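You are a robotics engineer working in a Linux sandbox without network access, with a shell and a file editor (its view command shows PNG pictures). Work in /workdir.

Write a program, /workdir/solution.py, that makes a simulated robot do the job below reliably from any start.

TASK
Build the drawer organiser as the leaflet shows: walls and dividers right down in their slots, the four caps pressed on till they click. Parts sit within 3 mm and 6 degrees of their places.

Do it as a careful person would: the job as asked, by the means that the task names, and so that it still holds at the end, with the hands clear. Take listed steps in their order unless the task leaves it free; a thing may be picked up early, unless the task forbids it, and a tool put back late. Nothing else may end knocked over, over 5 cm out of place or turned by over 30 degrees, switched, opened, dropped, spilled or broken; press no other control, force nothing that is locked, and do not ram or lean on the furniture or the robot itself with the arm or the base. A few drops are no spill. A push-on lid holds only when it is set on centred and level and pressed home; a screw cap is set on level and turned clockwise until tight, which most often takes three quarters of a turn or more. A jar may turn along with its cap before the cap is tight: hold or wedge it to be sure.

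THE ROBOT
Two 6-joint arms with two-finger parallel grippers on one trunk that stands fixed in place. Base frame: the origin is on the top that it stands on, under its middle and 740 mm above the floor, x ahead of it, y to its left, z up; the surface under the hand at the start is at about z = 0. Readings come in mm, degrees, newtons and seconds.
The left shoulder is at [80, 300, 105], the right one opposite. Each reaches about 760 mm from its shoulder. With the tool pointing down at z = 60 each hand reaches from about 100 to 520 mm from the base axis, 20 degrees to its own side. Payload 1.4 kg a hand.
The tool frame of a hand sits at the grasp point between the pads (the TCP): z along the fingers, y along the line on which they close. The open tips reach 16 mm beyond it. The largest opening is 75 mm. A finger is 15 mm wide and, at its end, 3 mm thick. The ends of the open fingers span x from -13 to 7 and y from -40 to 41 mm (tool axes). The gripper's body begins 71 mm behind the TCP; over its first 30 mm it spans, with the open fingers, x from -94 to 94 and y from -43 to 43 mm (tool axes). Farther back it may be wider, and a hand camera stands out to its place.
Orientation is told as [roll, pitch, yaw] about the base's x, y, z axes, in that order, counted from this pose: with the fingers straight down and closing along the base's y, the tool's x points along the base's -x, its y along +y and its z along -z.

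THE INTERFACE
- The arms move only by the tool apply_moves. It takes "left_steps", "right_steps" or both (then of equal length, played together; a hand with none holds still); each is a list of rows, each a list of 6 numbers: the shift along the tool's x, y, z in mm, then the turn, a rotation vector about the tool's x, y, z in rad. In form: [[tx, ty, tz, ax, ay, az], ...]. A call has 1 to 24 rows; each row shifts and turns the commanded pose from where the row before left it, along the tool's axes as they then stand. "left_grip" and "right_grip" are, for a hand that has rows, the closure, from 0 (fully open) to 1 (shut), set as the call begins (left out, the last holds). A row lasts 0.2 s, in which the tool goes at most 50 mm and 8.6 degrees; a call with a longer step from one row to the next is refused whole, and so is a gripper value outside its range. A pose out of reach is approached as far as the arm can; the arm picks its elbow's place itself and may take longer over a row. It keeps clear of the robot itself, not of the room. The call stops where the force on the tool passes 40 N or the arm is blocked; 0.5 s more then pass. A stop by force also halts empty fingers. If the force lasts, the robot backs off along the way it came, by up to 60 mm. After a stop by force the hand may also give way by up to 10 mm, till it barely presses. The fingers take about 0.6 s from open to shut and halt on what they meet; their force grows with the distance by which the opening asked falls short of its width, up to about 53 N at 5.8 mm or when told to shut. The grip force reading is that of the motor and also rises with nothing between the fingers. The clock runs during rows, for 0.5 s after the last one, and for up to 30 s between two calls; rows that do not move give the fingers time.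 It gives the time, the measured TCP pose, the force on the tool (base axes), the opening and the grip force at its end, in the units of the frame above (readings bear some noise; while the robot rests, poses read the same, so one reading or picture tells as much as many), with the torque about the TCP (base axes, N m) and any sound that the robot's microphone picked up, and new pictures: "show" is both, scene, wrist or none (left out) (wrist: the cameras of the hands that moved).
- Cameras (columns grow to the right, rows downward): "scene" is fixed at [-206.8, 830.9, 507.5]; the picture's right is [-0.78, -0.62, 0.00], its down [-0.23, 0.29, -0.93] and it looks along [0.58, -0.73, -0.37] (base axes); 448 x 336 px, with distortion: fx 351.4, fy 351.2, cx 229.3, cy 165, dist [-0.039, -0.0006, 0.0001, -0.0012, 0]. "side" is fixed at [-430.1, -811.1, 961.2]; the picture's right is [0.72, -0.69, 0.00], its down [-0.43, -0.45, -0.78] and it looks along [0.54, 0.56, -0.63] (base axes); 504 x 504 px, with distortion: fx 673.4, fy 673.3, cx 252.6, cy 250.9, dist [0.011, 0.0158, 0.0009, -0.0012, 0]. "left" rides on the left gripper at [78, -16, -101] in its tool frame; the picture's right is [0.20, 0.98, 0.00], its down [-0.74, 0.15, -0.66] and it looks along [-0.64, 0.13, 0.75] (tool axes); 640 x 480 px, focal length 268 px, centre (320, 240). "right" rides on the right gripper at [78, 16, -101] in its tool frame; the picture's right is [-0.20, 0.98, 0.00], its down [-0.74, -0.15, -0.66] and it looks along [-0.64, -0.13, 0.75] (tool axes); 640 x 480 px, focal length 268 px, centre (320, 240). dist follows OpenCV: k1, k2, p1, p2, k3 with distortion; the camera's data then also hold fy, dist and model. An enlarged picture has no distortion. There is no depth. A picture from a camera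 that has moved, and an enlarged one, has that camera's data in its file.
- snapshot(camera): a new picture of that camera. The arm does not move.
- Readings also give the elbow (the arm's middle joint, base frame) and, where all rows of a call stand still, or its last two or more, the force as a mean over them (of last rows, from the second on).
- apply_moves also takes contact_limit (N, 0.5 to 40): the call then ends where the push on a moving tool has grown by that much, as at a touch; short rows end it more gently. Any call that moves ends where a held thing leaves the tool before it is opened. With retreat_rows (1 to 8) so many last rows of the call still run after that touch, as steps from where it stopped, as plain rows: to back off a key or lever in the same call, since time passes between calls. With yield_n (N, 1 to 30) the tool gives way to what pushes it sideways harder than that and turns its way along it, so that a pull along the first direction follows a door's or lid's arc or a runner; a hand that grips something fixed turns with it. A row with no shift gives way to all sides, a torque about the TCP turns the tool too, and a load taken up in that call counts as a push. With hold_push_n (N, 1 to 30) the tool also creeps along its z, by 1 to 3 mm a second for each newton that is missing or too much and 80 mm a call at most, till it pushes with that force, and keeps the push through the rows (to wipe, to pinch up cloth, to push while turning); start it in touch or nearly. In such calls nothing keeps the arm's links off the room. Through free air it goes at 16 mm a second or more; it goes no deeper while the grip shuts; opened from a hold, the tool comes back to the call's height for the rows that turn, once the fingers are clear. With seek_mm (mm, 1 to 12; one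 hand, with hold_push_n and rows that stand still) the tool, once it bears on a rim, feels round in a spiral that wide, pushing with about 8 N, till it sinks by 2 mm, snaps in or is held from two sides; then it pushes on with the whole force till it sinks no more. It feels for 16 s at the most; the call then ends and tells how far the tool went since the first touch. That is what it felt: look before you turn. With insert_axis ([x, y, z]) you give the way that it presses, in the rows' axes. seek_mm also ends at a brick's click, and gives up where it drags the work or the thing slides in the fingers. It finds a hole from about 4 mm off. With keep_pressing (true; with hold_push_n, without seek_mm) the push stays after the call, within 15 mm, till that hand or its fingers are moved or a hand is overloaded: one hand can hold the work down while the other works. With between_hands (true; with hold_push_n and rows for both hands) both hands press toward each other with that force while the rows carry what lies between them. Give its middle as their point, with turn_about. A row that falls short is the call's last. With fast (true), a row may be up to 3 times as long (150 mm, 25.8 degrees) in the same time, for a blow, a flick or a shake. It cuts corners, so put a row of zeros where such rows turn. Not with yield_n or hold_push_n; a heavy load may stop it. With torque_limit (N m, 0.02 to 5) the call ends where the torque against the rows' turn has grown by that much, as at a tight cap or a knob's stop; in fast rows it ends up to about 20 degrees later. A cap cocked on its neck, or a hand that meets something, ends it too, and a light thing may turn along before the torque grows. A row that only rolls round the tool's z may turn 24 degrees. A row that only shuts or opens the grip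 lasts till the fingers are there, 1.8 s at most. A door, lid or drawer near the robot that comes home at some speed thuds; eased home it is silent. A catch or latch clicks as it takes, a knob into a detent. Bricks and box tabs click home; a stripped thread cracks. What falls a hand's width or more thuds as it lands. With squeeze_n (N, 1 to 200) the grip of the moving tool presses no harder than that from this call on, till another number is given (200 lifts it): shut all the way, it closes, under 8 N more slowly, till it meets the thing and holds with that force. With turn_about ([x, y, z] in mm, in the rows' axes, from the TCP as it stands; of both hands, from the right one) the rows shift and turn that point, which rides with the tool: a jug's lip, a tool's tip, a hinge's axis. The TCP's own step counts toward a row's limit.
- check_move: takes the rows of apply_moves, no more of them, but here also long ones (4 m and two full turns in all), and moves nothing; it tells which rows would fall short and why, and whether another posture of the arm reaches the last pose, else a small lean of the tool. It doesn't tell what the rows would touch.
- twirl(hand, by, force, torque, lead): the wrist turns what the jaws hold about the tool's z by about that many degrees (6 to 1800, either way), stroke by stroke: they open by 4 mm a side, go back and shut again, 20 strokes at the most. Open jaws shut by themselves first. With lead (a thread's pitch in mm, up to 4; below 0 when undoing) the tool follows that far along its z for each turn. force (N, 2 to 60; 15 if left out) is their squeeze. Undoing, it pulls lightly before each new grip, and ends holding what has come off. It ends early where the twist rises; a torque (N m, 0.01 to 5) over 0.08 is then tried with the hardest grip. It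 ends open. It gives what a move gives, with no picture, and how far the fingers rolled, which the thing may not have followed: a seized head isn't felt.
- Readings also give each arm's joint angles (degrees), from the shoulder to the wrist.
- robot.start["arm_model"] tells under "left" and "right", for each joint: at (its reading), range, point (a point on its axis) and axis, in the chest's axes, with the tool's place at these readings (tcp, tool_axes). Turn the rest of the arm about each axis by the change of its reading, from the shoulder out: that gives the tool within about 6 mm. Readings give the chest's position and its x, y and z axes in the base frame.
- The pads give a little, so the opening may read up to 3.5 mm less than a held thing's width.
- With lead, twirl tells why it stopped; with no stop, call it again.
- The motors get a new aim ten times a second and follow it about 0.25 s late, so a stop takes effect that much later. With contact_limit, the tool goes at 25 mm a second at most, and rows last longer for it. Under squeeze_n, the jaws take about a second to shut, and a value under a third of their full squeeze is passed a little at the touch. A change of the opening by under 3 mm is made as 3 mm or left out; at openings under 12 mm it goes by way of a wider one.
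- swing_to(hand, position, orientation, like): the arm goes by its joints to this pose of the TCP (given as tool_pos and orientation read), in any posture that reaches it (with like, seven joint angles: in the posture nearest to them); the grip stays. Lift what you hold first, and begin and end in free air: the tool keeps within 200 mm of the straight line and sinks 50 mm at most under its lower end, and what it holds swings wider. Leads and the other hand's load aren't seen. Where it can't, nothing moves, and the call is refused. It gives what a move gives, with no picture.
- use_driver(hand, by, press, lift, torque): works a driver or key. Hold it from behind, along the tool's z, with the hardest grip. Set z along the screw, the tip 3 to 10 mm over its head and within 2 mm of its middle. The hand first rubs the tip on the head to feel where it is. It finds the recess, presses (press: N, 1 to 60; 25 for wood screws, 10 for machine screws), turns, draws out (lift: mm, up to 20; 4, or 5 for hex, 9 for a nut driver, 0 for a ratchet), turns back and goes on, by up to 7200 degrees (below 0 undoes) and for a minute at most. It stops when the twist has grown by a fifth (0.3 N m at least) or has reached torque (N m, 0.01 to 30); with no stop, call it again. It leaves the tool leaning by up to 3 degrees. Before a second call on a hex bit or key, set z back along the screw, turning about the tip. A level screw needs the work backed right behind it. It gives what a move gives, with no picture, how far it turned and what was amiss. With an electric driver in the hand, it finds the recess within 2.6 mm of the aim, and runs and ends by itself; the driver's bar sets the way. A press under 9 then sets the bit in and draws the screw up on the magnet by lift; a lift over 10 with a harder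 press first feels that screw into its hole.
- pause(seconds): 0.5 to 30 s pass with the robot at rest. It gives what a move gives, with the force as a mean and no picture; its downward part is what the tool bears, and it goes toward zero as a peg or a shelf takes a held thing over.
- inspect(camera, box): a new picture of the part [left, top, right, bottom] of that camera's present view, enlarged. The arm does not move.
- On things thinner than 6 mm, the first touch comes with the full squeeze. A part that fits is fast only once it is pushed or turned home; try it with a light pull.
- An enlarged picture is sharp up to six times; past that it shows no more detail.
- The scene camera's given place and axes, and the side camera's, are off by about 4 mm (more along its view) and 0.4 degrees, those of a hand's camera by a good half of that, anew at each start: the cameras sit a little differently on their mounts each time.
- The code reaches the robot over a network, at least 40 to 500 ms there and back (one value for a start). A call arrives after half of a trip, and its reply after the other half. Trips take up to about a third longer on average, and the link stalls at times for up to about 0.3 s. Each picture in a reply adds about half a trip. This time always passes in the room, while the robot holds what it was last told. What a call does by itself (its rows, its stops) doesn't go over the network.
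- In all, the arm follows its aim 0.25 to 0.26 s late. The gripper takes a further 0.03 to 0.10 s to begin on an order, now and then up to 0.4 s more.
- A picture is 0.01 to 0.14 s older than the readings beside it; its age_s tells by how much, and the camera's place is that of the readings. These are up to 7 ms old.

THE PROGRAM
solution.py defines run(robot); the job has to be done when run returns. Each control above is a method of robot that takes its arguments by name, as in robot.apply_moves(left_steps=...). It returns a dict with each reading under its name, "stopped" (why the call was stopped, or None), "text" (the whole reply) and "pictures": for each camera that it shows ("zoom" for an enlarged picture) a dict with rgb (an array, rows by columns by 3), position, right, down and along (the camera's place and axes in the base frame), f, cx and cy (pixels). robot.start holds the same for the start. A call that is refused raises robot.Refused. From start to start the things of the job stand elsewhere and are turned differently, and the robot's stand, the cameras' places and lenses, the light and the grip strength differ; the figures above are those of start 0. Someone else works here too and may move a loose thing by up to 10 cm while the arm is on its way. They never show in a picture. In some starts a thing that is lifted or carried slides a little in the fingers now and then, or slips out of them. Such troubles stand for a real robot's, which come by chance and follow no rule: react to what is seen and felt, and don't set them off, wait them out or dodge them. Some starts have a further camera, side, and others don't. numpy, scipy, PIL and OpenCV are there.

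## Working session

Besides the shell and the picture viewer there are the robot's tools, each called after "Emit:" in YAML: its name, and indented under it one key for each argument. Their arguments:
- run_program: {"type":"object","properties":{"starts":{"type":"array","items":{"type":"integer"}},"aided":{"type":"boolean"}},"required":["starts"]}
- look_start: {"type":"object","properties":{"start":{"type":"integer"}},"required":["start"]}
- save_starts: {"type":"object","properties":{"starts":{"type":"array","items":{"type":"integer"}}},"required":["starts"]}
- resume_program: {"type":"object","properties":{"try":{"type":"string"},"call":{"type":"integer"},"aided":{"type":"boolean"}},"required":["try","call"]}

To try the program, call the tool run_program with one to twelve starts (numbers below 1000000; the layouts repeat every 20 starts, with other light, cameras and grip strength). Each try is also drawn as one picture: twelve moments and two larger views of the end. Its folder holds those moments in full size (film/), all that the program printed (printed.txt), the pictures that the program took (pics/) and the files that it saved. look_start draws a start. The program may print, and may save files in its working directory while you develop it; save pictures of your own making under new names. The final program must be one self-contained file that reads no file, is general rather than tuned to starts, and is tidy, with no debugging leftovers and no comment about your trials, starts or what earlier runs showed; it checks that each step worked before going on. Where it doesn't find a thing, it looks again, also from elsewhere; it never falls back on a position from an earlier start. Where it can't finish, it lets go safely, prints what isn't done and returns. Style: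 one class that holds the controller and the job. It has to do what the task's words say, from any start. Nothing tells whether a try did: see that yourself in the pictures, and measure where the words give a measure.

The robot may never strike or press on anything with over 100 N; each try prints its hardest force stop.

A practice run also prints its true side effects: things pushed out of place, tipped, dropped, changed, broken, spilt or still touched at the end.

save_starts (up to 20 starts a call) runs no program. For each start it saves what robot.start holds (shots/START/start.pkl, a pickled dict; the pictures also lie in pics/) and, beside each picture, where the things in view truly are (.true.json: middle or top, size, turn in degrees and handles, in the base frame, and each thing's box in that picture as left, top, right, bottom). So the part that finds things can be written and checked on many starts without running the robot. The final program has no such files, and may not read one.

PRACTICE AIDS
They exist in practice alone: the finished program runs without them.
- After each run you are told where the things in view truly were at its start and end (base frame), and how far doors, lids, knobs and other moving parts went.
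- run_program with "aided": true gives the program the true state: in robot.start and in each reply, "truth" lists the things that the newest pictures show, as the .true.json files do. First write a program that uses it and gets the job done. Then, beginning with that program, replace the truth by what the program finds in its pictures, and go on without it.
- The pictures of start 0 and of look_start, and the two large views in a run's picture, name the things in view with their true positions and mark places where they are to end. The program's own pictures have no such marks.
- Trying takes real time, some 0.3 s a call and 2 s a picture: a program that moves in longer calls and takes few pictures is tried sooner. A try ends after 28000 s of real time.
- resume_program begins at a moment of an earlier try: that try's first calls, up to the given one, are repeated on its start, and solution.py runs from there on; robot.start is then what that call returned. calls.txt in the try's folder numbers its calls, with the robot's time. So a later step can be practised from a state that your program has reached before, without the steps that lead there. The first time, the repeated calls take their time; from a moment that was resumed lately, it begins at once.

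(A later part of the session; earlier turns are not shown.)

```bash
cd /workdir/dev; cat src/c_vision.py src/c_z_find.py
```

```text
# ---------------------------------------------------------------------------------------------
# Matching shapes to pictures

FINGER_HULL = np.array([(x, thickness * outer, z) for outer in (0, 1) for x, z, thickness in (
    (5.5, 16, 3), (-7, 16, 3), (6.5, -10, 8), (-31, -10, 8), (-45, -25, 13), (6.5, -52, 24),
    (-70, -52, 24), (6.5, -68, 27))])


def make_view(picture, camera, hand, opening, tint=None):
    """A hand camera's picture. free masks the gripper out; between does so for what it holds.
    tint is the table's chroma in this camera."""
    image = cv2.GaussianBlur(np.float32(picture["rgb"]), (0, 0), .8)
    view = Record(image=image, focal=picture["f"], pose=CAMERA[hand], hand=hand, tint=tint,
                  distances=None, gold=None,
                  centre=np.array([picture["cx"], picture["cy"]]) - .5,
                  free=np.zeros(image.shape[:2], np.uint8))
    zoom = view.focal / 268
    view.free[2:-2, 2:-2] = 1
    near, far = (project(view, (FINGER_HULL + [0, opening / 2, 0]) * [1, side * SIDE[hand], 1])[0]
                 for side in (-1, 1))
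    body = np.array(square(225, 100, 0, 0, 200))[:, :2] * zoom + view.centre
    for outline in (body, near, far):
        view.between = view.free.copy()
        hull = cv2.convexHull(np.int32(outline))
        cv2.fillPoly(view.free, [hull], 0)
        cv2.polylines(view.free, [hull], True, 0, int(4 + 6 * zoom))
    view.pose = camera
    return view


def mask_out(view, spheres, limit):
    """Masks the spheres that are nearer than limit."""
    pixels, depths = project(view, spheres[:, :3])
    for pixel, depth, radius in zip(pixels, depths, spheres[:, 3]):
        if 1.5 * radius < depth < limit and norm(pixel - view.centre) < 3 * view.focal:
            for mask in (view.free, view.between):
                cv2.circle(mask, np.int32(pixel).tolist(), int((radius + 1) * view.focal / depth), 0, -1)


def of_held(view):
    return Record(**{**vars(view), "free": view.between, "distances": None, "gold": None})


def project(view, points):
    local = (points - view.pose[:3, 3]) @ view.pose[:3, :3]
    depth = np.maximum(local[..., 2], 1)
    return local[..., :2] / depth[..., None] * view.focal + view.centre, depth


def on_level(view, pixels, z):
    """Where the rays through these pixels meet the level z."""
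    flat = (np.asarray(pixels, float) - view.centre) / view.focal
    rays = np.concatenate([flat, np.ones_like(flat[..., :1])], -1) @ view.pose[:3, :3].T
    return view.pose[:3, 3] + rays * (z - view.pose[2, 3]) / np.minimum(rays[..., 2:], -1e-3)


def pixel_index(view, columns, rows):
    height, width = view.free.shape
    return (np.clip(rows + .5, 0, height - 1).astype(np.int32) * width
            + np.clip(columns + .5, 0, width - 1).astype(np.int32))


def look_up(view, layer, points):
    pixels = project(view, points)[0]
    return layer.ravel()[pixel_index(view, pixels[..., 0], pixels[..., 1])]


def edge_distances(view):
    """For eight directions, each pixel's distance to the next edge that runs that way."""
    if view.distances is None:
        dx, dy = (cv2.Sobel(view.image, cv2.CV_32F, *order) / 8 for order in ((1, 0), (0, 1)))
        xx, xy, yy = (cv2.GaussianBlur((a * b).sum(2), (0, 0), .7)
                      for a, b in ((dx, dx), (dx, dy), (dy, dy)))
        across, size = np.arctan2(2 * xy, xx - yy) / 2, np.hypot(2 * xy, xx - yy) ** .5
        crest = cv2.Canny(np.int16(100 * size * np.cos(across)), np.int16(100 * size * np.sin(across)),
                          1, 1, L2gradient=True) > 0
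        contrast = size / (view.image.mean(2) + 30)
        crest &= (contrast > max(.015, 2.5 * np.median(contrast))) & (view.free > 0)
        way = across / np.pi * 8 + 4
        view.distances = np.stack([np.uint8(np.minimum(255, 4 * cv2.distanceTransform(
            np.uint8(~(crest & (np.abs((way - k + 4) % 8 - 4) < 1))), cv2.DIST_L2, 3)))
            for k in range(8)]).ravel()
    return view.distances


def support(views, shape, poses, slack):
    """For each pose, the share of the shape's edges that lie within about slack mm of an edge."""
    points, directions, shows = sight_table(shape)
    hits = count = 0
    for view in views:
        local = np.float32(inverse(view.pose) @ poses)
        eye = inverse(local)[:, :3, 3] - shape.middle
        seen = shows[(eye @ COMPASS.T).argmax(1)]
        which, point = np.nonzero(seen)
        x, y, z = ((local[:, k, :3] @ points.T + local[:, k, 3:])[seen] for k in range(3))
        dx, dy, dz = ((local[:, k, :3] @ directions.T)[seen] for k in range(3))
        z = np.maximum(z, 1)
        x, y, focal = x / z, y / z, float(view.focal)
        way = np.rint(np.arctan2(dy - y * dz, dx - x * dz) * (8 / np.pi)).astype(np.int32) & 7
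        index = pixel_index(view, x * focal + float(view.centre[0]), y * focal + float(view.centre[1]))
        miss = edge_distances(view)[way * view.free.size + index] / np.maximum(5, 4 * slack * focal / z)
        free = view.free.ravel()[index]
        hits = hits + np.bincount(which, free / (1 + miss * miss), len(poses))
        count = count + np.bincount(which, .15 + .85 * free, len(poses))
    return hits / count


def climb(score, poses, middle, spread, slack, keep=12, brood=60, rounds=6):
    """Improves the best poses by random steps that shrink; returns them, best first."""
    random = np.random.default_rng(0)
    poses = poses[np.argsort(-score(poses, slack))[:keep]]
    for shrink in .62 ** np.arange(rounds):
        steps = random.normal(size=(len(poses), brood, spread.shape[1])) @ spread.T * shrink
        steps[:, 0] = 0
        centres = pose(position=carry(poses, middle[None]))
        trials = (centres @ twist(steps.reshape(-1, 6)).reshape(-1, brood, 4, 4)
                  @ inverse(centres) @ poses[:, None])
        scores = score(trials.reshape(-1, 4, 4), slack * shrink).reshape(-1, brood)
        poses, scores = trials[np.arange(len(poses)), scores.argmax(1)], scores.max(1)
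    order = np.argsort(-scores)
    return poses[order], scores[order]


def visible_edges(view, shape, T, others=()):
    """Indices of the shape's edge points that the view shows."""
    points = carry(T, shape.points)
    index = np.flatnonzero(look_up(view, view.free, points))
    eye = view.pose[None, :3, 3]
    index = index[in_sight(shape, index, carry(inverse(T), eye))]
    for other, where in others:
        back = inverse(where)
        index = index[~blocked(carry(back, eye), carry(back, points[index]), other.boxes)]
    return index


def edge_offsets(view, pixels, normals, reach):
    """Looks along each normal for edges; returns their offsets and how clear they are."""
    steps = np.arange(-reach - 2, reach + 3)
    along = np.c_[normals[:, 1], -normals[:, 0]][:, None, None] * np.arange(-2, 3)[:, None]
    grid = np.float32(pixels[:, None, None] + steps[:, None, None] * normals[:, None, None] + along)
    patch = cv2.remap(view.image, grid.reshape(len(pixels), -1, 2), None, cv2.INTER_LINEAR,
                      borderMode=cv2.BORDER_REPLICATE).reshape(len(pixels), -1, 5, 3)
    profile = patch.mean(2)
    slope = norm(profile[:, 2:] - profile[:, :-2]) / 2
    before, here, after = slope[:, :-2], slope[:, 1:-1], slope[:, 2:]
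    peak = np.clip((before - after) / (2 * np.minimum(before - 2 * here + after, -1e-6)), -.5, .5)
    slant = norm(patch[:, 2:-2, 4] - patch[:, 2:-2, 0]) / 4
    contrast = np.maximum(here - 1.5 * slant, 0) / (profile[:, 2:-2].mean(2) + 30)
    clear = contrast ** 2 / (contrast ** 2 + .02 ** 2)
    return steps[2:-2] + peak, np.where((here > before) & (here >= after), clear, 0)


def refine(views, shape, T, spread, others=(), reaches=(6, 4, 3, 2, 2)):
    """Fits the pose to the edges; spread's columns are the expected twists about its middle."""
    start, middle = T, middle_of(shape, T)
    state = np.zeros(spread.shape[1])
    shown = [(view, visible_edges(view, shape, T, others)) for view in views]
    for reach in reaches:
        information, pull, hits, count = np.zeros((6, 6)), np.zeros(6), 0, 0
        for view, index in shown:
            if len(index) < 3:
                continue
            points = carry(T, shape.points[index])
            pixels, depth = project(view, points)
            along = project(view, points + .1 * shape.directions[index] @ T[:3, :3].T)[0] - pixels
            normals = np.c_[-along[:, 1], along[:, 0]] / (norm(along)[:, None] + 1e-9)
            offsets, weights = edge_offsets(view, pixels, normals, reach)
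            near = 1 / (1 + (offsets / (.35 * reach)) ** 2)
            best = np.arange(len(index)), (weights * near).argmax(1)
            offsets, weights, near = offsets[best], weights[best], near[best]
            planes = np.c_[normals * view.focal, -(normals * (pixels - view.centre)).sum(1)]
            rows = planes @ view.pose[:3, :3].T / depth[:, None]
            rows = np.c_[rows, np.cross(points - middle - spread[:3] @ state, rows)]
            # The points of one edge share an error of about 0.1 mm.
            trust, owners = weights * near ** 2, shape.owners[index]
            trust /= 1 + np.bincount(owners, trust)[owners] * (.1 * view.focal / depth) ** 2
            information += rows.T @ (rows * trust[:, None])
            pull += rows.T @ (trust * offsets)
            hits += (weights * (np.abs(offsets) < 1.2)).sum()
            count += len(index)
        state += np.linalg.solve(spread.T @ information @ spread + np.eye(len(state)),
                                 spread.T @ pull - state)
        T = twist(spread @ state, middle) @ start
    return Record(pose=T, quality=hits / max(count, 1), count=count, information=information,
                  strain=norm(state))


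def locate(views, shape, T, spread, others=()):
    """Like refine, after a search over all of the spread."""
    middle = middle_of(shape, T)
    size = norm(norm(spread[:3])) + .6 * shape.radius * norm(norm(spread[3:]))
    steps = np.random.default_rng(0).normal(size=(int(np.clip(300 * size, 300, 4000)), spread.shape[1]))
    poses, _ = climb(lambda poses, slack: support(views, shape, poses, slack),
                     twist(steps @ spread.T, middle) @ T, shape.middle, spread / 2, size / 4,
                     rounds=5 if size < 6 else 8)
    fits = [refine(views, shape, start, spread, others) for start in (T, poses[0])]
    return max(fits, key=lambda fit: fit.quality)


def doubts(x, y, z, roll, pitch, yaw, frame=EYE):
    """A spread from the doubts, in mm and degrees, along and about the axes of frame."""
    return block_diag(frame[:3, :3], frame[:3, :3] * RAD) * [x, y, z, roll, pitch, yaw]


def chroma(view):
    """Log brightness, blueness and greenness."""
    red, green, blue = np.moveaxis(np.log(view.image + 8), 2, 0)
    return np.dstack([green, blue - red, 2 * green - red - blue])


def table_colours(view):
    ground = on_level(view, np.dstack(np.meshgrid(range(0, 640, 4), range(0, 480, 4))), 0)
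    return chroma(view)[::4, ::4][(view.free[::4, ::4] > 0)
                                  & (np.abs(ground[..., :2] - [350, 0]) < [250, 500]).all(-1)]


def goldness(view):
    _, blue, green = np.moveaxis(chroma(view) - view.tint, 2, 0)
    gold = np.float32(np.clip((green - blue / 2 - .15) / .45, 0, 1))
    return cv2.morphologyEx(gold, cv2.MORPH_CLOSE, cv2.getStructuringElement(cv2.MORPH_ELLIPSE, (7, 7)))


def showing(view, kind):
    """The view in which this kind is matched: caps are glossy, so only their colour is used."""
    if kind != "cap":
        return view
    if view.gold is None:
        view.gold = Record(**{**vars(view), "image": np.dstack([100 + 20 * goldness(view)] * 3),
                              "distances": None})
    view.gold.pose = view.pose
    return view.gold


def cover(views, layers, points, poses):
    """For each pose, the mean of the views' layers where the points fall."""
    points = carry(np.float32(poses), np.float32(points))
    return np.mean([look_up(view, layer, points).mean(-1) for view, layer in zip(views, layers)], 0)


def soften(view, mask, blur):
    """The mask as a smooth layer that is undecided where the view shows nothing."""
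    return cv2.GaussianBlur(np.float32(np.where(view.free, mask, .5)), (0, 0), blur)



# ---------------------------------------------------------------------------------------------
# Finding things

TABLE = np.array([(130, -620), (680, 620)])


def on_table(count, random):
    """Random upright poses all over the table."""
    return shift(*random.uniform(*TABLE, (count, 2)).T) @ turn("z", random.uniform(-180, 180, count))


def in_batches(score, poses, *arguments):
    return np.concatenate([score(poses[i:i + 4000], *arguments) for i in range(0, len(poses), 4000)])


def panel_colour(view):
    """Where the view shows wood that is darker and warmer than the table's."""
    bright, blue, _ = np.moveaxis(chroma(view) - view.tint, 2, 0)
    return (blue < -.13) | ((bright < -.45) & (blue < .1))


def find_rack(views, rack, load, room, random):
    """The fit of a loaded rack, wherever the room is free."""
    shape = joined([(rack, EYE)] + [(SHAPES[kind], T) for kind, T in load])
    tops = shape.points[shape.points[:, 2] > 60]
    tops = tops[random.choice(len(tops), 50)] - [0, 0, 4]
    layers = [soften(view, panel_colour(view), 3) for view in views]
    poses = on_table(120000, random)
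    poses = poses[clearance(room, poses, np.array([(0, 0, 30, 50)]), False) > 0]
    colour = in_batches(lambda poses: cover(views, layers, tops, poses), poses)
    poses, _ = climb(lambda poses, slack: support(views, shape, poses, slack),
                     poses[np.argsort(-colour)[:4000]], shape.middle, doubts(12, 12, 0, 0, 0, 3), 6, 24, 40)
    moves = np.array([shift(x, y) @ turn("z", yaw) for x, y, yaw in product(
        (-30, 0, 30), (-94, -47, 0, 47, 94), (0, 180))])
    poses, _ = climb(lambda poses, slack: support(views, shape, poses, slack), poses[0] @ moves,
                     shape.middle, doubts(8, 2, 0, 0, 0, .5, poses[0]), 4, 30, 30)
    # Walls are yellower than dividers, which tells which way round the second rack stands.
    tones = [soften(view, .5 + (chroma(view) - view.tint)[..., 2], 1) for view in views]
    first, last = (cover(views, tones, np.linspace((-70, 0, 50), (70, 0, 50), 20), poses[:1] @ T)[0]
                   for _, T in (load[0], load[-1]))
    flip = turn("z", 180 * (first < last and load[0][0] == "short wall"))
    return refine(views, shape, poses[0] @ flip, doubts(2, 2, .5, .2, .2, .5))


def find_leaflet(views, random):
    """The pose of the leaflet's stand, or None."""
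    def paper(view):
        bright, blue, _ = np.moveaxis(chroma(view) - view.tint, 2, 0)
        return cv2.blur(np.float32((blue > .17) & (bright > -.12)), (9, 9)) > .25

    layers = [soften(view, paper(view), 4) for view in views]
    middle = SHEET.points.mean(0)
    inside, outside = (middle + (SHEET.points[::3] - middle) * scale for scale in (.92, 1.1))

    def score(poses, _=0):
        return cover(views, layers, inside, poses) - cover(views, layers, outside, poses)

    poses = shift(60) @ on_table(20000, random)
    poses, scores = climb(score, poses[np.argsort(-in_batches(score, poses))[:20]], middle,
                          doubts(25, 25, 0, 0, 0, 8), 0)
    if scores[0] > .1:
        return locate(views, SHEET, poses[0], doubts(15, 5, .5, .2, .2, 2, poses[0])).pose
    return None


def own_colour(view, kind):
    """Where the view shows this kind's colour."""
    if kind not in SMALL:
        return panel_colour(view)
    if kind == "cap":
        return goldness(view) > .6
    bright, blue, _ = np.moveaxis(chroma(view) - view.tint, 2, 0)
    return (bright < -.4) & (blue - .4 * bright > .36) & (blue > -.12)


def find_spots(views, kind, room):
    """Where the views agree on this kind's colour outside the room's solids; best first."""
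    heights = (8, 16, 26, 38, 50) if kind == "post" else (5, 12, 18, 24)
    grid = np.float32(np.stack(np.meshgrid(*(np.arange(*ends, 5) for ends in TABLE.T), heights), -1))
    points = grid.reshape(-1, 3)
    votes, voters = np.zeros((2, len(points)))
    for view in views:
        layer = cv2.blur(np.float32(own_colour(view, kind)), (5, 5))
        free = look_up(view, view.free, points)
        votes, voters = votes + free * look_up(view, layer, points), voters + free
    index = np.flatnonzero((votes > 1.2) & (votes > .3 * voters))
    index = index[clearance(room, pose(position=points[index]), np.zeros((1, 4)), False) > 0]
    points, voters = points[index], voters[index]
    for view in views:
        voters -= hidden(room, view.pose[None, :3, 3], points) * look_up(view, view.free, points)
    share = np.minimum(votes[index], voters) / (voters + .5)
    spots = []
    while len(points) and len(spots) < 12:
        near = norm(points[:, None] - points) < 12 if len(points) < 3000 else np.eye(len(points), dtype=bool)
        best = (near @ (share ** 4)).argmax()
        if share[near[best]].max() < .5:
            break
        spots.append(np.average(points[near[best]], 0, share[near[best]] ** 4))
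        keep = norm(points - spots[-1]) > (30 if kind == "post" else 20)
        points, share = points[keep], share[keep]
    return spots


def likeness(views, kind):
    """A score for poses of a post or cap, from its edges and from its colour."""
    shape, shown = OUTLINES[kind], [showing(view, kind) for view in views]
    layers = [soften(view, own_colour(view, kind), view.focal / 150) for view in views]
    low, high = shape.solids[0]
    body = np.array(list(product(*np.linspace(low + 1.5, high - 1.5, 3).T)) + [(0, 0, -5)] * 3)

    def score(poses, slack):
        sunk = np.maximum(-3 - carry(poses, body)[..., 2].min(1), 0)
        return (support(shown, shape, poses, slack) / (1 + sunk / 5)
                * np.maximum(cover(views, layers, body, poses) - .3, .01))
    return score


def mean_pose(poses, middle):
    centre = carry(poses[0], middle[None])[0]
    return twist(untwist(poses @ inverse(poses[0]), centre).mean(0), centre) @ poses[0]


def decide(views, kind, poses, ways, others):
    """The best fit from these poses. Its margin tells how much more speaks for it than for the
    part lying there any of these other ways round."""
    best = max((judge(views, kind, T, others) for T in poses), key=lambda fit: fit.evidence)
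    fits = sorted([best] + [judge(views, kind, best.pose @ way, others) for way in ways],
                  key=lambda fit: -fit.evidence)
    fits[0].margin = fits[0].evidence - fits[1].evidence
    return fits[0]


def ways_round(shape, yaws):
    body = shape.solids[0].mean(0)
    return np.array([shift(*body) @ turn("x", over) @ turn("z", yaw) @ shift(*-body)
                     for over, yaw in product((0, 180), yaws)])


def find_small(views, kind, centre, others, random):
    """The fit of a post or cap that lies anyhow near centre."""
    shape, count = SHAPES[kind], 5000
    faces = np.array([EYE, turn("x", 90), turn("x", 90), turn("x", 180)])[random.integers(4, size=count)]
    turns = np.vstack([turn("z", random.uniform(0, 360, count)) @ faces
                       @ turn("z", 90 * random.integers(4, size=count)),
                       pose(Rotation.random(count, random_state=random).as_matrix())])
    middles = centre + random.normal(size=(2 * count, 3)) * (10 if kind == "post" else 4)
    poses = pose(position=middles) @ turns @ shift(*-shape.middle)
    score, ways = likeness(views, kind), ways_round(shape, (0, 90, 180, 270))
    poses, _ = climb(score, poses, shape.middle, doubts(4, 4, 4, 12, 12, 12), 5, 60, 40, 3)
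    poses, _ = climb(score, poses, shape.middle, doubts(2, 2, 2, 6, 6, 6), 2.5, 12, 60, 4)
    poses, _ = climb(score, (poses[:4, None] @ ways).reshape(-1, 4, 4), shape.middle,
                     doubts(2, 2, 2, 3, 3, 3), 2, 32, 40, 5)
    fit = decide(views, kind, poses[:3], ways[1:] if kind == "post" else ways[4:5], others)
    fit.colour = score(fit.pose[None], 1e3)[0] + .3
    if kind == "cap":
        fit.pose = fit_each(views, shape, fit.pose, others).pose
    return fit


def find_panel(views, kind, guesses, others, random):
    """The fit of a panel that lies anyhow, most likely at or below one of the guessed poses."""
    shape, room, count = SHAPES[kind], make_room(others), 80000
    layers = []
    for view in views:
        layer = np.float32(panel_colour(view))
        for solid, T in ((solid, T) for other, T in others for solid in other.solids):
            corners = carry(T, corners_of(solid))
            pixels, depths = project(view, corners)
            if corners[:, 2].max() > 50 and depths.min() > 30:
                cv2.fillPoly(layer, [cv2.convexHull(np.int32(pixels))], .55)
        layers.append(soften(view, layer, view.focal / 100))
    low, high = shape.solids[0]
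    face = np.array(list(product(np.linspace(low[0] + 8, high[0] - 8, 8), [0], (7, 27.5, 48))))

    def colour(poses):
        gap = clearance(room, poses, np.c_[face, np.full(len(face), 2)], False, 1)
        sunk = np.maximum(-2 - carry(poses, face)[..., 2].min(1), 0)
        return np.maximum(cover(views, layers, face, poses) - .2, .01) / (1 + sunk / 5) / (1.3 - .3 * gap)

    def score(poses, slack):
        return support(views, shape, poses, slack) * colour(poses) ** .5

    middles = np.c_[random.uniform(*TABLE, (count, 2)), 3 + random.exponential(18, count)]
    middles[::2, :2] = middle_of(shape, guesses[0])[:2] + random.normal(size=(count // 2, 2)) * 60
    rolls = random.choice([-90, 90], count) + random.normal(size=count) * random.choice([4, 15, 60], count)
    poses = (pose(position=middles) @ turn("z", random.uniform(0, 360, count))
             @ turn("y", random.normal(size=count) * random.choice([2, 10], count))
             @ turn("x", rolls) @ shift(*-shape.middle))
    poses = poses[np.argsort(-in_batches(colour, poses))[:3000]]
    nearby = [T @ twist(random.normal(size=(400, 6)) @ doubts(15, 4, 8, 5, 3, 2).T) for T in guesses]
    poses, _ = climb(score, np.vstack([poses, guesses, *nearby]), shape.middle,
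                     doubts(9, 9, 6, 5, 5, 4), 7, 40, 50, 4)
    ways = ways_round(shape, (0, 180) if len(ALIKE[kind]) == 1 else (0,))
    poses, _ = climb(score, (poses[:8, None] @ ways).reshape(-1, 4, 4), shape.middle,
                     doubts(4, 4, 3, 2, 2, 1.5), 3, 16, 60, 6)
    fit = decide(views, kind, poses[:3], ways[1:], others)
    fit.colour = colour(fit.pose[None])[0] + .3
    return fit


def peg_evidence(view, T):
    """How much it speaks for a cap's pose that its near face looks smooth, or shows the peg."""
    eye = carry(inverse(T), view.pose[None, :3, 3])[0]
    facing = (eye[2] - 4.5) / norm(eye)
    face = np.array(list(product(np.arange(-6, 6.1), np.arange(-6, 6.1), [9 * (facing > 0)])))
    points, shown = carry(T, face), showing(view, "cap")
    gold = look_up(view, shown.image[..., 0] * view.free, points) > 108
    if abs(facing) < .45 or gold.mean() < .97:
        return 0
    pixels = np.float32(project(view, points)[0]).reshape(13, 13, 2)
    patch = np.log(cv2.remap(view.image[..., 1], pixels, None, cv2.INTER_LINEAR) + 8)
    rough = np.std(patch - cv2.GaussianBlur(patch, (0, 0), 2.5))
    return 20 * np.clip(np.log(rough / .04 + 1e-3), -1, 1) * -np.sign(facing)


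def fit_each(views, shape, T, others):
    """Fits the pose to all views, and then to each, since they may disagree a little."""
    T = refine(views, shape, T, doubts(1.5, 1.5, 1.5, 2, 2, 2), others, (8, 5, 3)).pose
    fits = [refine([view], shape, T, doubts(1, 1, 1, .5, .5, .5), others, (6, 4, 2, 2)) for view in views]
    hits, count = sum(fit.quality * fit.count for fit in fits), sum(fit.count for fit in fits)
    poses = np.array([fit.pose for fit in fits if fit.count * len(fits) >= count / 4])
    return Record(pose=mean_pose(poses, shape.middle), each=fits, quality=hits / max(count, 1),
                  count=count, evidence=hits - .3 * count)


def judge(views, kind, T, others):
    fit = fit_each([showing(view, kind) for view in views], OUTLINES[kind], T, others)
    if kind == "cap":
        fit.evidence += sum(peg_evidence(view, each.pose) for view, each in zip(views, fit.each))
    return fit
```

```bash
cd /workdir/dev; cat src/d_grasps.py src/e_state.py
```

```text
# ---------------------------------------------------------------------------------------------
# Room for the hand, and ways to hold each kind of part

FINGER = np.array([(x, r, z, r) for z, r, low, high, count in (
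    (14.5, 1.5, -6.5, 4, 4), (10, 2, -10, 4, 4), (5, 2.5, -14, 3.5, 4), (-1, 3, -19, 3, 5),
    (-8, 4, -24, 2.5, 5), (-17, 5.5, -30, 1, 5), (-28, 7.5, -39, -1, 4), (-40, 10, -50, -3.5, 4),
    (-55, 12, -93, -5.5, 6)) for x in np.linspace(low, high, count)])
PALM = np.array([(x, y, -73, 12) for x in np.linspace(-90, -4, 5) for y in (-33, -11, 11, 33)]
                + [(-44, 0, z, 38) for z in (-105, -135, -165)] + [(15, 0, -120, 14), (45, 0, -120, 14)])
PAD = np.array([(x, 0, z) for x in (-5.5, -2.5, .5, 3.5) for z in np.arange(-9.5, 16, 3)])
PAD_CELL = 9.0  # mm^2 of pad for each of its points


def hand_spheres(hand, opening):
    """Rows of x, y, z and radius in the tool's frame."""
    finger = FINGER + [0, opening / 2, 0, 0]
    return np.vstack([finger, finger * [1, -1, 1, 1], PALM, [82, -16 * SIDE[hand], -105, 20]])


def make_room(pieces):
    """The solids of (shape, pose) pairs, ready for distance queries."""
    return Record(frames=np.array([inverse(T @ shift(*box.mean(0))) for shape, T in pieces
                                   for box in shape.solids], np.float32).reshape(-1, 4, 4),
                  halves=np.array([(box[1] - box[0]) / 2 for shape, _ in pieces
                                   for box in shape.solids], np.float32).reshape(-1, 3))


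def clearance(room, poses, spheres, table=True, enough=40):
    """For each pose, the least gap between the spheres and the room's solids or the table."""
    centres, radii = carry(np.float32(poses), np.float32(spheres[:, :3])), np.float32(spheres[:, 3])
    least = np.minimum((centres[..., 2] - radii).min(-1) if table else enough, enough) + 0 * poses[:, 0, 0]
    if not len(poses):
        return least
    low, high = centres.min((0, 1)), centres.max((0, 1))
    for frame, half in zip(room.frames, room.halves):
        middle = inverse(frame)[:3, 3]
        reach = np.abs(frame[:3, :3]).T @ half + radii.max() + enough
        if (middle + reach > low).all() and (middle - reach < high).all():
            x, y, z = (np.abs(centres @ frame[k, :3] + frame[k, 3]) - half[k] for k in range(3))
            gap = (np.sqrt(np.maximum(x, 0) ** 2 + np.maximum(y, 0) ** 2 + np.maximum(z, 0) ** 2)
                   + np.minimum(np.maximum(np.maximum(x, y), z), 0))
            least = np.minimum(least, (gap - radii).min(-1))
    return least


def hidden(room, eyes, targets):
    """Whether one of the room's solids lies between each eye and its target."""
    out = np.zeros(np.broadcast_shapes(eyes.shape, targets.shape)[:-1], bool)
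    for frame, half in zip(room.frames, room.halves):
        out |= blocked(carry(frame, eyes), carry(frame, targets), np.array([[-half, half]]))
    return out


def sphere_gaps(fixed, poses, spheres):
    """For each pose, the least gap between the spheres, moved by it, and the fixed ones."""
    fixed, spheres, gaps = np.float32(fixed), np.float32(spheres), [np.zeros(0)]
    for first in range(0, len(poses), 200):
        centres = carry(np.float32(poses[first:first + 200]), spheres[:, :3])
        squares = ((centres ** 2).sum(-1)[..., None] + (fixed[:, :3] ** 2).sum(-1)
                   - 2 * centres @ fixed[:, :3].T)
        gaps.append((np.sqrt(np.abs(squares)) - spheres[:, 3:] - fixed[:, 3]).min((1, 2)))
    return np.concatenate(gaps)


def behind_spheres(spheres, eyes, targets):
    """Whether one of the spheres lies between each eye and its target."""
    ways, centres = np.float32(eyes - targets), np.float32(spheres[:, :3] - targets[:, None])
    along = np.einsum("etk,tsk->ets", ways / norm(ways)[..., None], centres)
    return ((along > 0) & (along < norm(ways)[..., None])
            & ((centres ** 2).sum(-1) - along ** 2 < spheres[:, 3] ** 2)).any(-1)


def widths(kind, grasps):
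    """How wide the part is between the pads."""
    low, high = SHAPES[kind].solids[0]
    return (high - low)[np.abs(grasps[..., :3, 1]).argmax(-1)]


def grasp_family(kind, frames, spots, tilts, wanted):
    """Tool poses in the part's frame that close along the y of the frames, on spots of their x
    and z, with the cost of each grip; wanted is the pad area that holds well."""
    shape = SHAPES[kind]
    poses = np.array([frame @ shift(x, 0, z) @ turn("y", tilt) @ DOWN @ shift(z=-11)
                      for (x, z), frame, tilt in product(spots, frames, tilts)])
    boxes, inner = shape.solids[:1] if kind in SMALL else shape.boxes, widths(kind, poses[0]) / 2 - 2
    pads = np.array([carry(poses, PAD + [0, side * inner, 0])[:, :, None] for side in (-1, 1)])
    area = PAD_CELL * ((pads > boxes[:, 0]) & (pads < boxes[:, 1])).all(-1).any(-1).sum(-1).min(0)
    palm = clearance(make_room([(shape, EYE)]), poses, hand_spheres("left", 0)[2 * len(FINGER):], False)
    lever = norm((carry(poses, np.array([[0, 0, 5]]))[:, 0] - shape.middle)[:, :2])
    keep = (area > .5 * wanted) & (palm > 6)
    return poses[keep], (3 * np.maximum(0, 1 - area / wanted) + (lever / 70) ** 2)[keep]


def make_grasps(kind):
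    """Posts and caps are taken by their sides; panels by their faces or, lying flat, by their edges."""
    if kind in SMALL:
        heights, wanted = ((12, 22, 32, 42), 230) if kind == "post" else ((3, 4.5, 6, 7.5, 9), 110)
        families = [(turn("z", (0, 90, 180, 270)), product([0], heights), range(-180, 180, 10), wanted)]
    else:
        along, sides = np.arange(-105, 106, 15), turn("z", (0, 180))
        along = along[np.abs(along) < SHAPES[kind].radius - 15]
        flat = [shift(z=27.5) @ turn("x", over) @ side for over in (-90, 90) for side in sides]
        families = [(sides, product(along, (28, 38)), range(-60, 61, 10), 280),
                    (sides, product(along[::2], [17]), range(140, 221, 20), 280),
                    (flat, product(along[np.abs(along) < 65], (1.5, 3.5, 5, 6.5)), range(-45, 46, 15), 70)]
    poses, costs = zip(*(grasp_family(kind, *family) for family in families))
    return Record(poses=np.vstack(poses), cost=np.concatenate(costs))


def way_out(tools):
    """The steepest direction in which open fingers can slide off what lies between them."""
    way = [0, 0, 1] - tools[..., 2, 1, None] * tools[..., :3, 1] - .01 * tools[..., :3, 2]
    return way / norm(way)[..., None]


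def squared(hold, shape):
    """The hold once the pads have turned the part flat against them and centred it."""
    face = hold[:3, np.abs(hold[1, :3]).argmax()]
    middle = carry(hold, shape.solids[0].mean(0)[None])[0]
    return twist(np.r_[0, -middle[1], 0, np.cross(face * np.sign(face[1]), [0, 1, 0])], middle) @ hold


def apart(shape, A, B):
    """The farthest that a point of the shape lies apart in two poses."""
    return norm(carry(A, shape.points) - carry(B, shape.points)).max(-1)


GRASPS = {kind: make_grasps(kind) for kind in PLACES}


# The robot's own feet and its camera mast.
ROBOT = block_shape(*([(15, y - 40, 0), (105, y + 40, 150)] for y in (-300, 300)),
                    *([(15, y - 105, 0), (105, y + 105, 10)] for y in (-300, 300)),
                    [(-60, -60, 0), (90, 60, 130)], [(-60, -40, 0), (50, 40, 400)])
REST = np.array([55, -25, 105, 70, 0, 0])
MIRROR = {"left": np.ones(6), "right": np.array([-1, 1, 1, 1, -1, -1])}

# Joint angles of the left arm from which it sees the middle of the table, and all of its half.
CALIBRATION_POSES = np.array([(-20, 3, 78, 70, -30, 102), (-42, 10, 76, 78, -20, 105),
                              (-45, -15, 110, 78, 0, 0), (-70, 0, 75, 76, 42, -102),
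                              (-28, -10, 82, 80, 33, -95)])
OVERVIEW_POSES = np.array([(5, -10, 82, 80, 33, -95), (-28, -10, 82, 80, 33, -95),
                           (-20, 3, 78, 70, -30, 102), (10, -8, 85, 75, -28, 105),
                           (35, -8, 85, 75, -28, 105)])

# The tallest that small things stand, and the space that counts as taken before it has been seen.
CLUTTER = 76
UNSEEN = block_shape([(120, -700, 0), (800, 700, CLUTTER)], [(480, -700, 0), (800, 700, 290)])

# How far a hand stands off to look at what it will grip, and what a regrip costs in a plan.
STAND_OFF = 38
SET_DOWN, HANDOVER, DETOUR = 4, 7, 25

# How many moves in a row may pass without a part going in.
PATIENCE = 24

LEAN = 10
DITHER = np.array([(0, 0), (1.3, 0), (-1.3, 0), (0, 0), (0, 1.3), (0, -1.3),
                   (0, 0), (-1.6, 1), (1.6, -1), (0, 0), (-1.6, -1), (1.6, 1)])


def make_part(kind, T, state="loose"):
    """state is loose, held, placed or lost; hold is the part's pose in the tool's frame, and
    place that in the bottom's."""
    return Record(kind=kind, shape=SHAPES[kind], pose=T, state=state, hold=None, place=None,
                  sure=True, checked=False, sought=False, clicked=False, failures=0, pushes=0)


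class Builder:
    """Keeps track of the arms and the parts, and does the job."""

    def __init__(self, robot):
        self.robot = robot
        self.random = np.random.default_rng(0)
        self.arms = {}
        for index, hand in enumerate(SIDE):
            reading = tool_reading(robot.start, hand)
            self.arms[hand] = Record(command=reading, joints=solve_joints(hand, reading), play=np.zeros(6),
                                     opening=robot.start[hand + "_grip_width"], tint=None, part=None,
                                     slots=np.arange(36) + 36 * index)
        # The filter's state: both arms' calibrations, then the bottom's x, y and yaw.
        self.state = np.zeros(75)
        self.doubt = np.diag(np.r_[ARM_DOUBT, ARM_DOUBT, 0, 0, 0] ** 2)
        self.parts = []
        self.racks = []
        self.fixtures = []
        self.assembly = SHAPES["bottom"]
        self.aim = None
        self.shaken = False
        self.snaps = 0

    # -----------------------------------------------------------------------------------------
    # Where the hands truly are

    def joint_errors(self, hand, joints):
        arm = self.arms[hand]
        state = self.state[arm.slots]
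        return (state[OFFSET] + state[SAG] * weight_levers(hand, joints) + state[PLAY] * arm.play
                + state[LOCAL])

    def foot(self, hand):
        state = self.state[self.arms[hand].slots][FOOT]
        return twist(state * [1, 1, 1, RAD, RAD, RAD], np.array([60, 300 * SIDE[hand], 0]))

    def frames(self, hand, joints=None):
        joints = self.arms[hand].joints if joints is None else joints
        foot = self.foot(hand)
        return [foot @ frame for frame in links(hand, joints + self.joint_errors(hand, joints))]

    def tool(self, hand, joints=None):
        return self.frames(hand, joints)[-1]

    def mount(self, hand):
        return CAMERA[hand] @ twist(self.state[self.arms[hand].slots][MOUNT] * [1, 1, 1, RAD, RAD, RAD])

    def joints_for(self, hand, tool):
        """The joint readings at which the tool truly has this pose."""
        joints = solve_joints(hand, inverse(self.foot(hand)) @ tool)
        return joints - self.joint_errors(hand, joints)

    def bottom(self):
        x, y, yaw = self.state[-3:]
        return shift(x, y) @ turn("z", yaw)

    def note_joints(self, hand, joints):
        """Follows the backlash, and lets the local part of the calibration fade with travel."""
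        arm = self.arms[hand]
        travel, arm.joints = joints - arm.joints, joints
        arm.play = np.clip(arm.play + travel / .1, -1, 1)
        slots, fade = arm.slots[LOCAL], np.exp(-np.abs(travel) / 8)
        self.state[slots] *= fade
        self.doubt[slots] *= fade[:, None]
        self.doubt[:, slots] *= fade
        self.doubt[slots, slots] += (1 - fade ** 2) * ARM_DOUBT[LOCAL] ** 2

    def unsettle(self, distance, degrees):
        """Allows for the bottom having been moved."""
        self.doubt[-3:, -3:] += np.diag([distance, distance, degrees]) ** 2

    def sensitivity(self, hand):
        """How the bottom seems to twist about its middle, seen from this hand, per unit of state."""
        arm, frames = self.arms[hand], self.frames(hand)
        middle = middle_of(self.assembly, self.bottom())
        joints = jacobian(frames, middle)
        out = np.zeros((6, len(self.state)))
        out[:, arm.slots] = -np.hstack([
            joints, joints * weight_levers(hand, arm.joints), joints * arm.play, joints,
            screws(frames[-1] @ self.mount(hand), middle), screws(shift(60, 300 * SIDE[hand]), middle)])
        out[:, -3:] = screws(shift(*self.state[-3:-1]), middle)[:, [0, 1, 5]]
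        return out, middle

    def calibrate(self, views):
        """Updates the filter from views of the assembly, all taken where one hand now stands."""
        hand = views[0].hand
        slope, middle = self.sensitivity(hand)
        floor = doubts(.1, .1, .1, .02, .02, .02) ** 2
        spread = np.linalg.cholesky(slope @ self.doubt @ slope.T + floor)
        start, size = self.bottom(), norm(norm(spread[:3])) + 150 * norm(norm(spread[3:]))
        if size > 4:
            trials = twist(self.random.normal(size=(3000, 6)) @ spread.T, middle) @ start
            start = climb(lambda poses, slack: support(views, self.assembly, poses, slack),
                          trials, self.assembly.middle, spread / 2, size / 5, brood=100, rounds=8)[0][0]
        others = self.in_hands()
        fit = refine(views, self.assembly, start, spread, others)
        if fit.count < 25 or fit.quality < .4:
            return fit, False
        seen = inverse(views[0].pose) @ fit.pose
        weight = np.linalg.solve(np.eye(6) + fit.information @ floor, fit.information)
        before, mounts = self.state.copy(), {hand: self.mount(hand) for hand in SIDE}
        for _ in range(3):
            slope, middle = self.sensitivity(hand)
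            miss = untwist(self.tool(hand) @ self.mount(hand) @ seen @ inverse(self.bottom()), middle)
            gain = self.doubt @ slope.T @ np.linalg.solve(
                np.eye(6) + weight @ slope @ self.doubt @ slope.T, weight)
            self.state = before + gain @ (miss + slope @ (self.state - before))
        self.doubt = self.doubt - gain @ slope @ self.doubt
        self.doubt = (self.doubt + self.doubt.T) / 2
        for view in views:
            view.pose = self.camera(hand)
        for hand, arm in self.arms.items():
            if arm.part:
                arm.part.hold = self.mount(hand) @ inverse(mounts[hand]) @ arm.part.hold
        return fit, True

    def in_hands(self):
        return [(arm.part.shape, self.tool(hand) @ arm.part.hold) for hand, arm in self.arms.items() if arm.part]

    def spot_bottom(self, view):
        """A rough pose of the bottom from its colour, or None."""
        colours = chroma(view)
        ground = on_level(view, np.dstack(np.meshgrid(range(640), range(480))), 12)
        area = (view.free > 0) & (np.abs(ground[..., :2] - [380, -50]) < [280, 380]).all(-1)
        wood = np.percentile(colours[area], 40, axis=0)
        colours -= wood
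        mask = np.uint8(area & (colours[..., 1] > .25) & (np.abs(colours[..., 0] + .15) < .4))
        count, labels, stats, _ = cv2.connectedComponentsWithStats(
            cv2.morphologyEx(mask, cv2.MORPH_OPEN, np.ones((9, 9))))
        if count < 2 or stats[1:, 4].max() < 6000:
            return None
        mask = labels == 1 + stats[1:, 4].argmax()
        layer = soften(view, mask, 4)
        rim = SHAPES["bottom"].points[:240:3] * [1, 1, 0] + [0, 0, 12]
        x, y = (ground[mask][:, :2].mean(0) + self.random.normal(size=(3000, 2)) * 40).T
        poses, scores = climb(
            lambda poses, _: cover([view], [layer], rim * [.9, .87, 1], poses)
            - cover([view], [layer], rim * [1.1, 1.13, 1], poses),
            shift(x, y) @ turn("z", self.random.uniform(-90, 90, 3000)),
            np.zeros(3), doubts(15, 15, 0, 0, 0, 6), 0)
        return poses[0] if scores[0] > .45 else None

    def place_bottom(self, hand, T):
        """Starts the bottom's pose afresh from where this hand sees it."""
        self.state[-3:] = T[0, 3], T[1, 3], np.degrees(np.arctan2(T[1, 0], T[0, 0]))
        slope = self.sensitivity(hand)[0][[0, 1, 5]]
        follow = np.eye(len(self.state))
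        follow[-3:] = np.c_[-np.linalg.solve(slope[:, -3:], slope[:, :-3]), np.zeros((3, 3))]
        self.doubt = follow @ self.doubt @ follow.T
        self.unsettle(5, 2)
```

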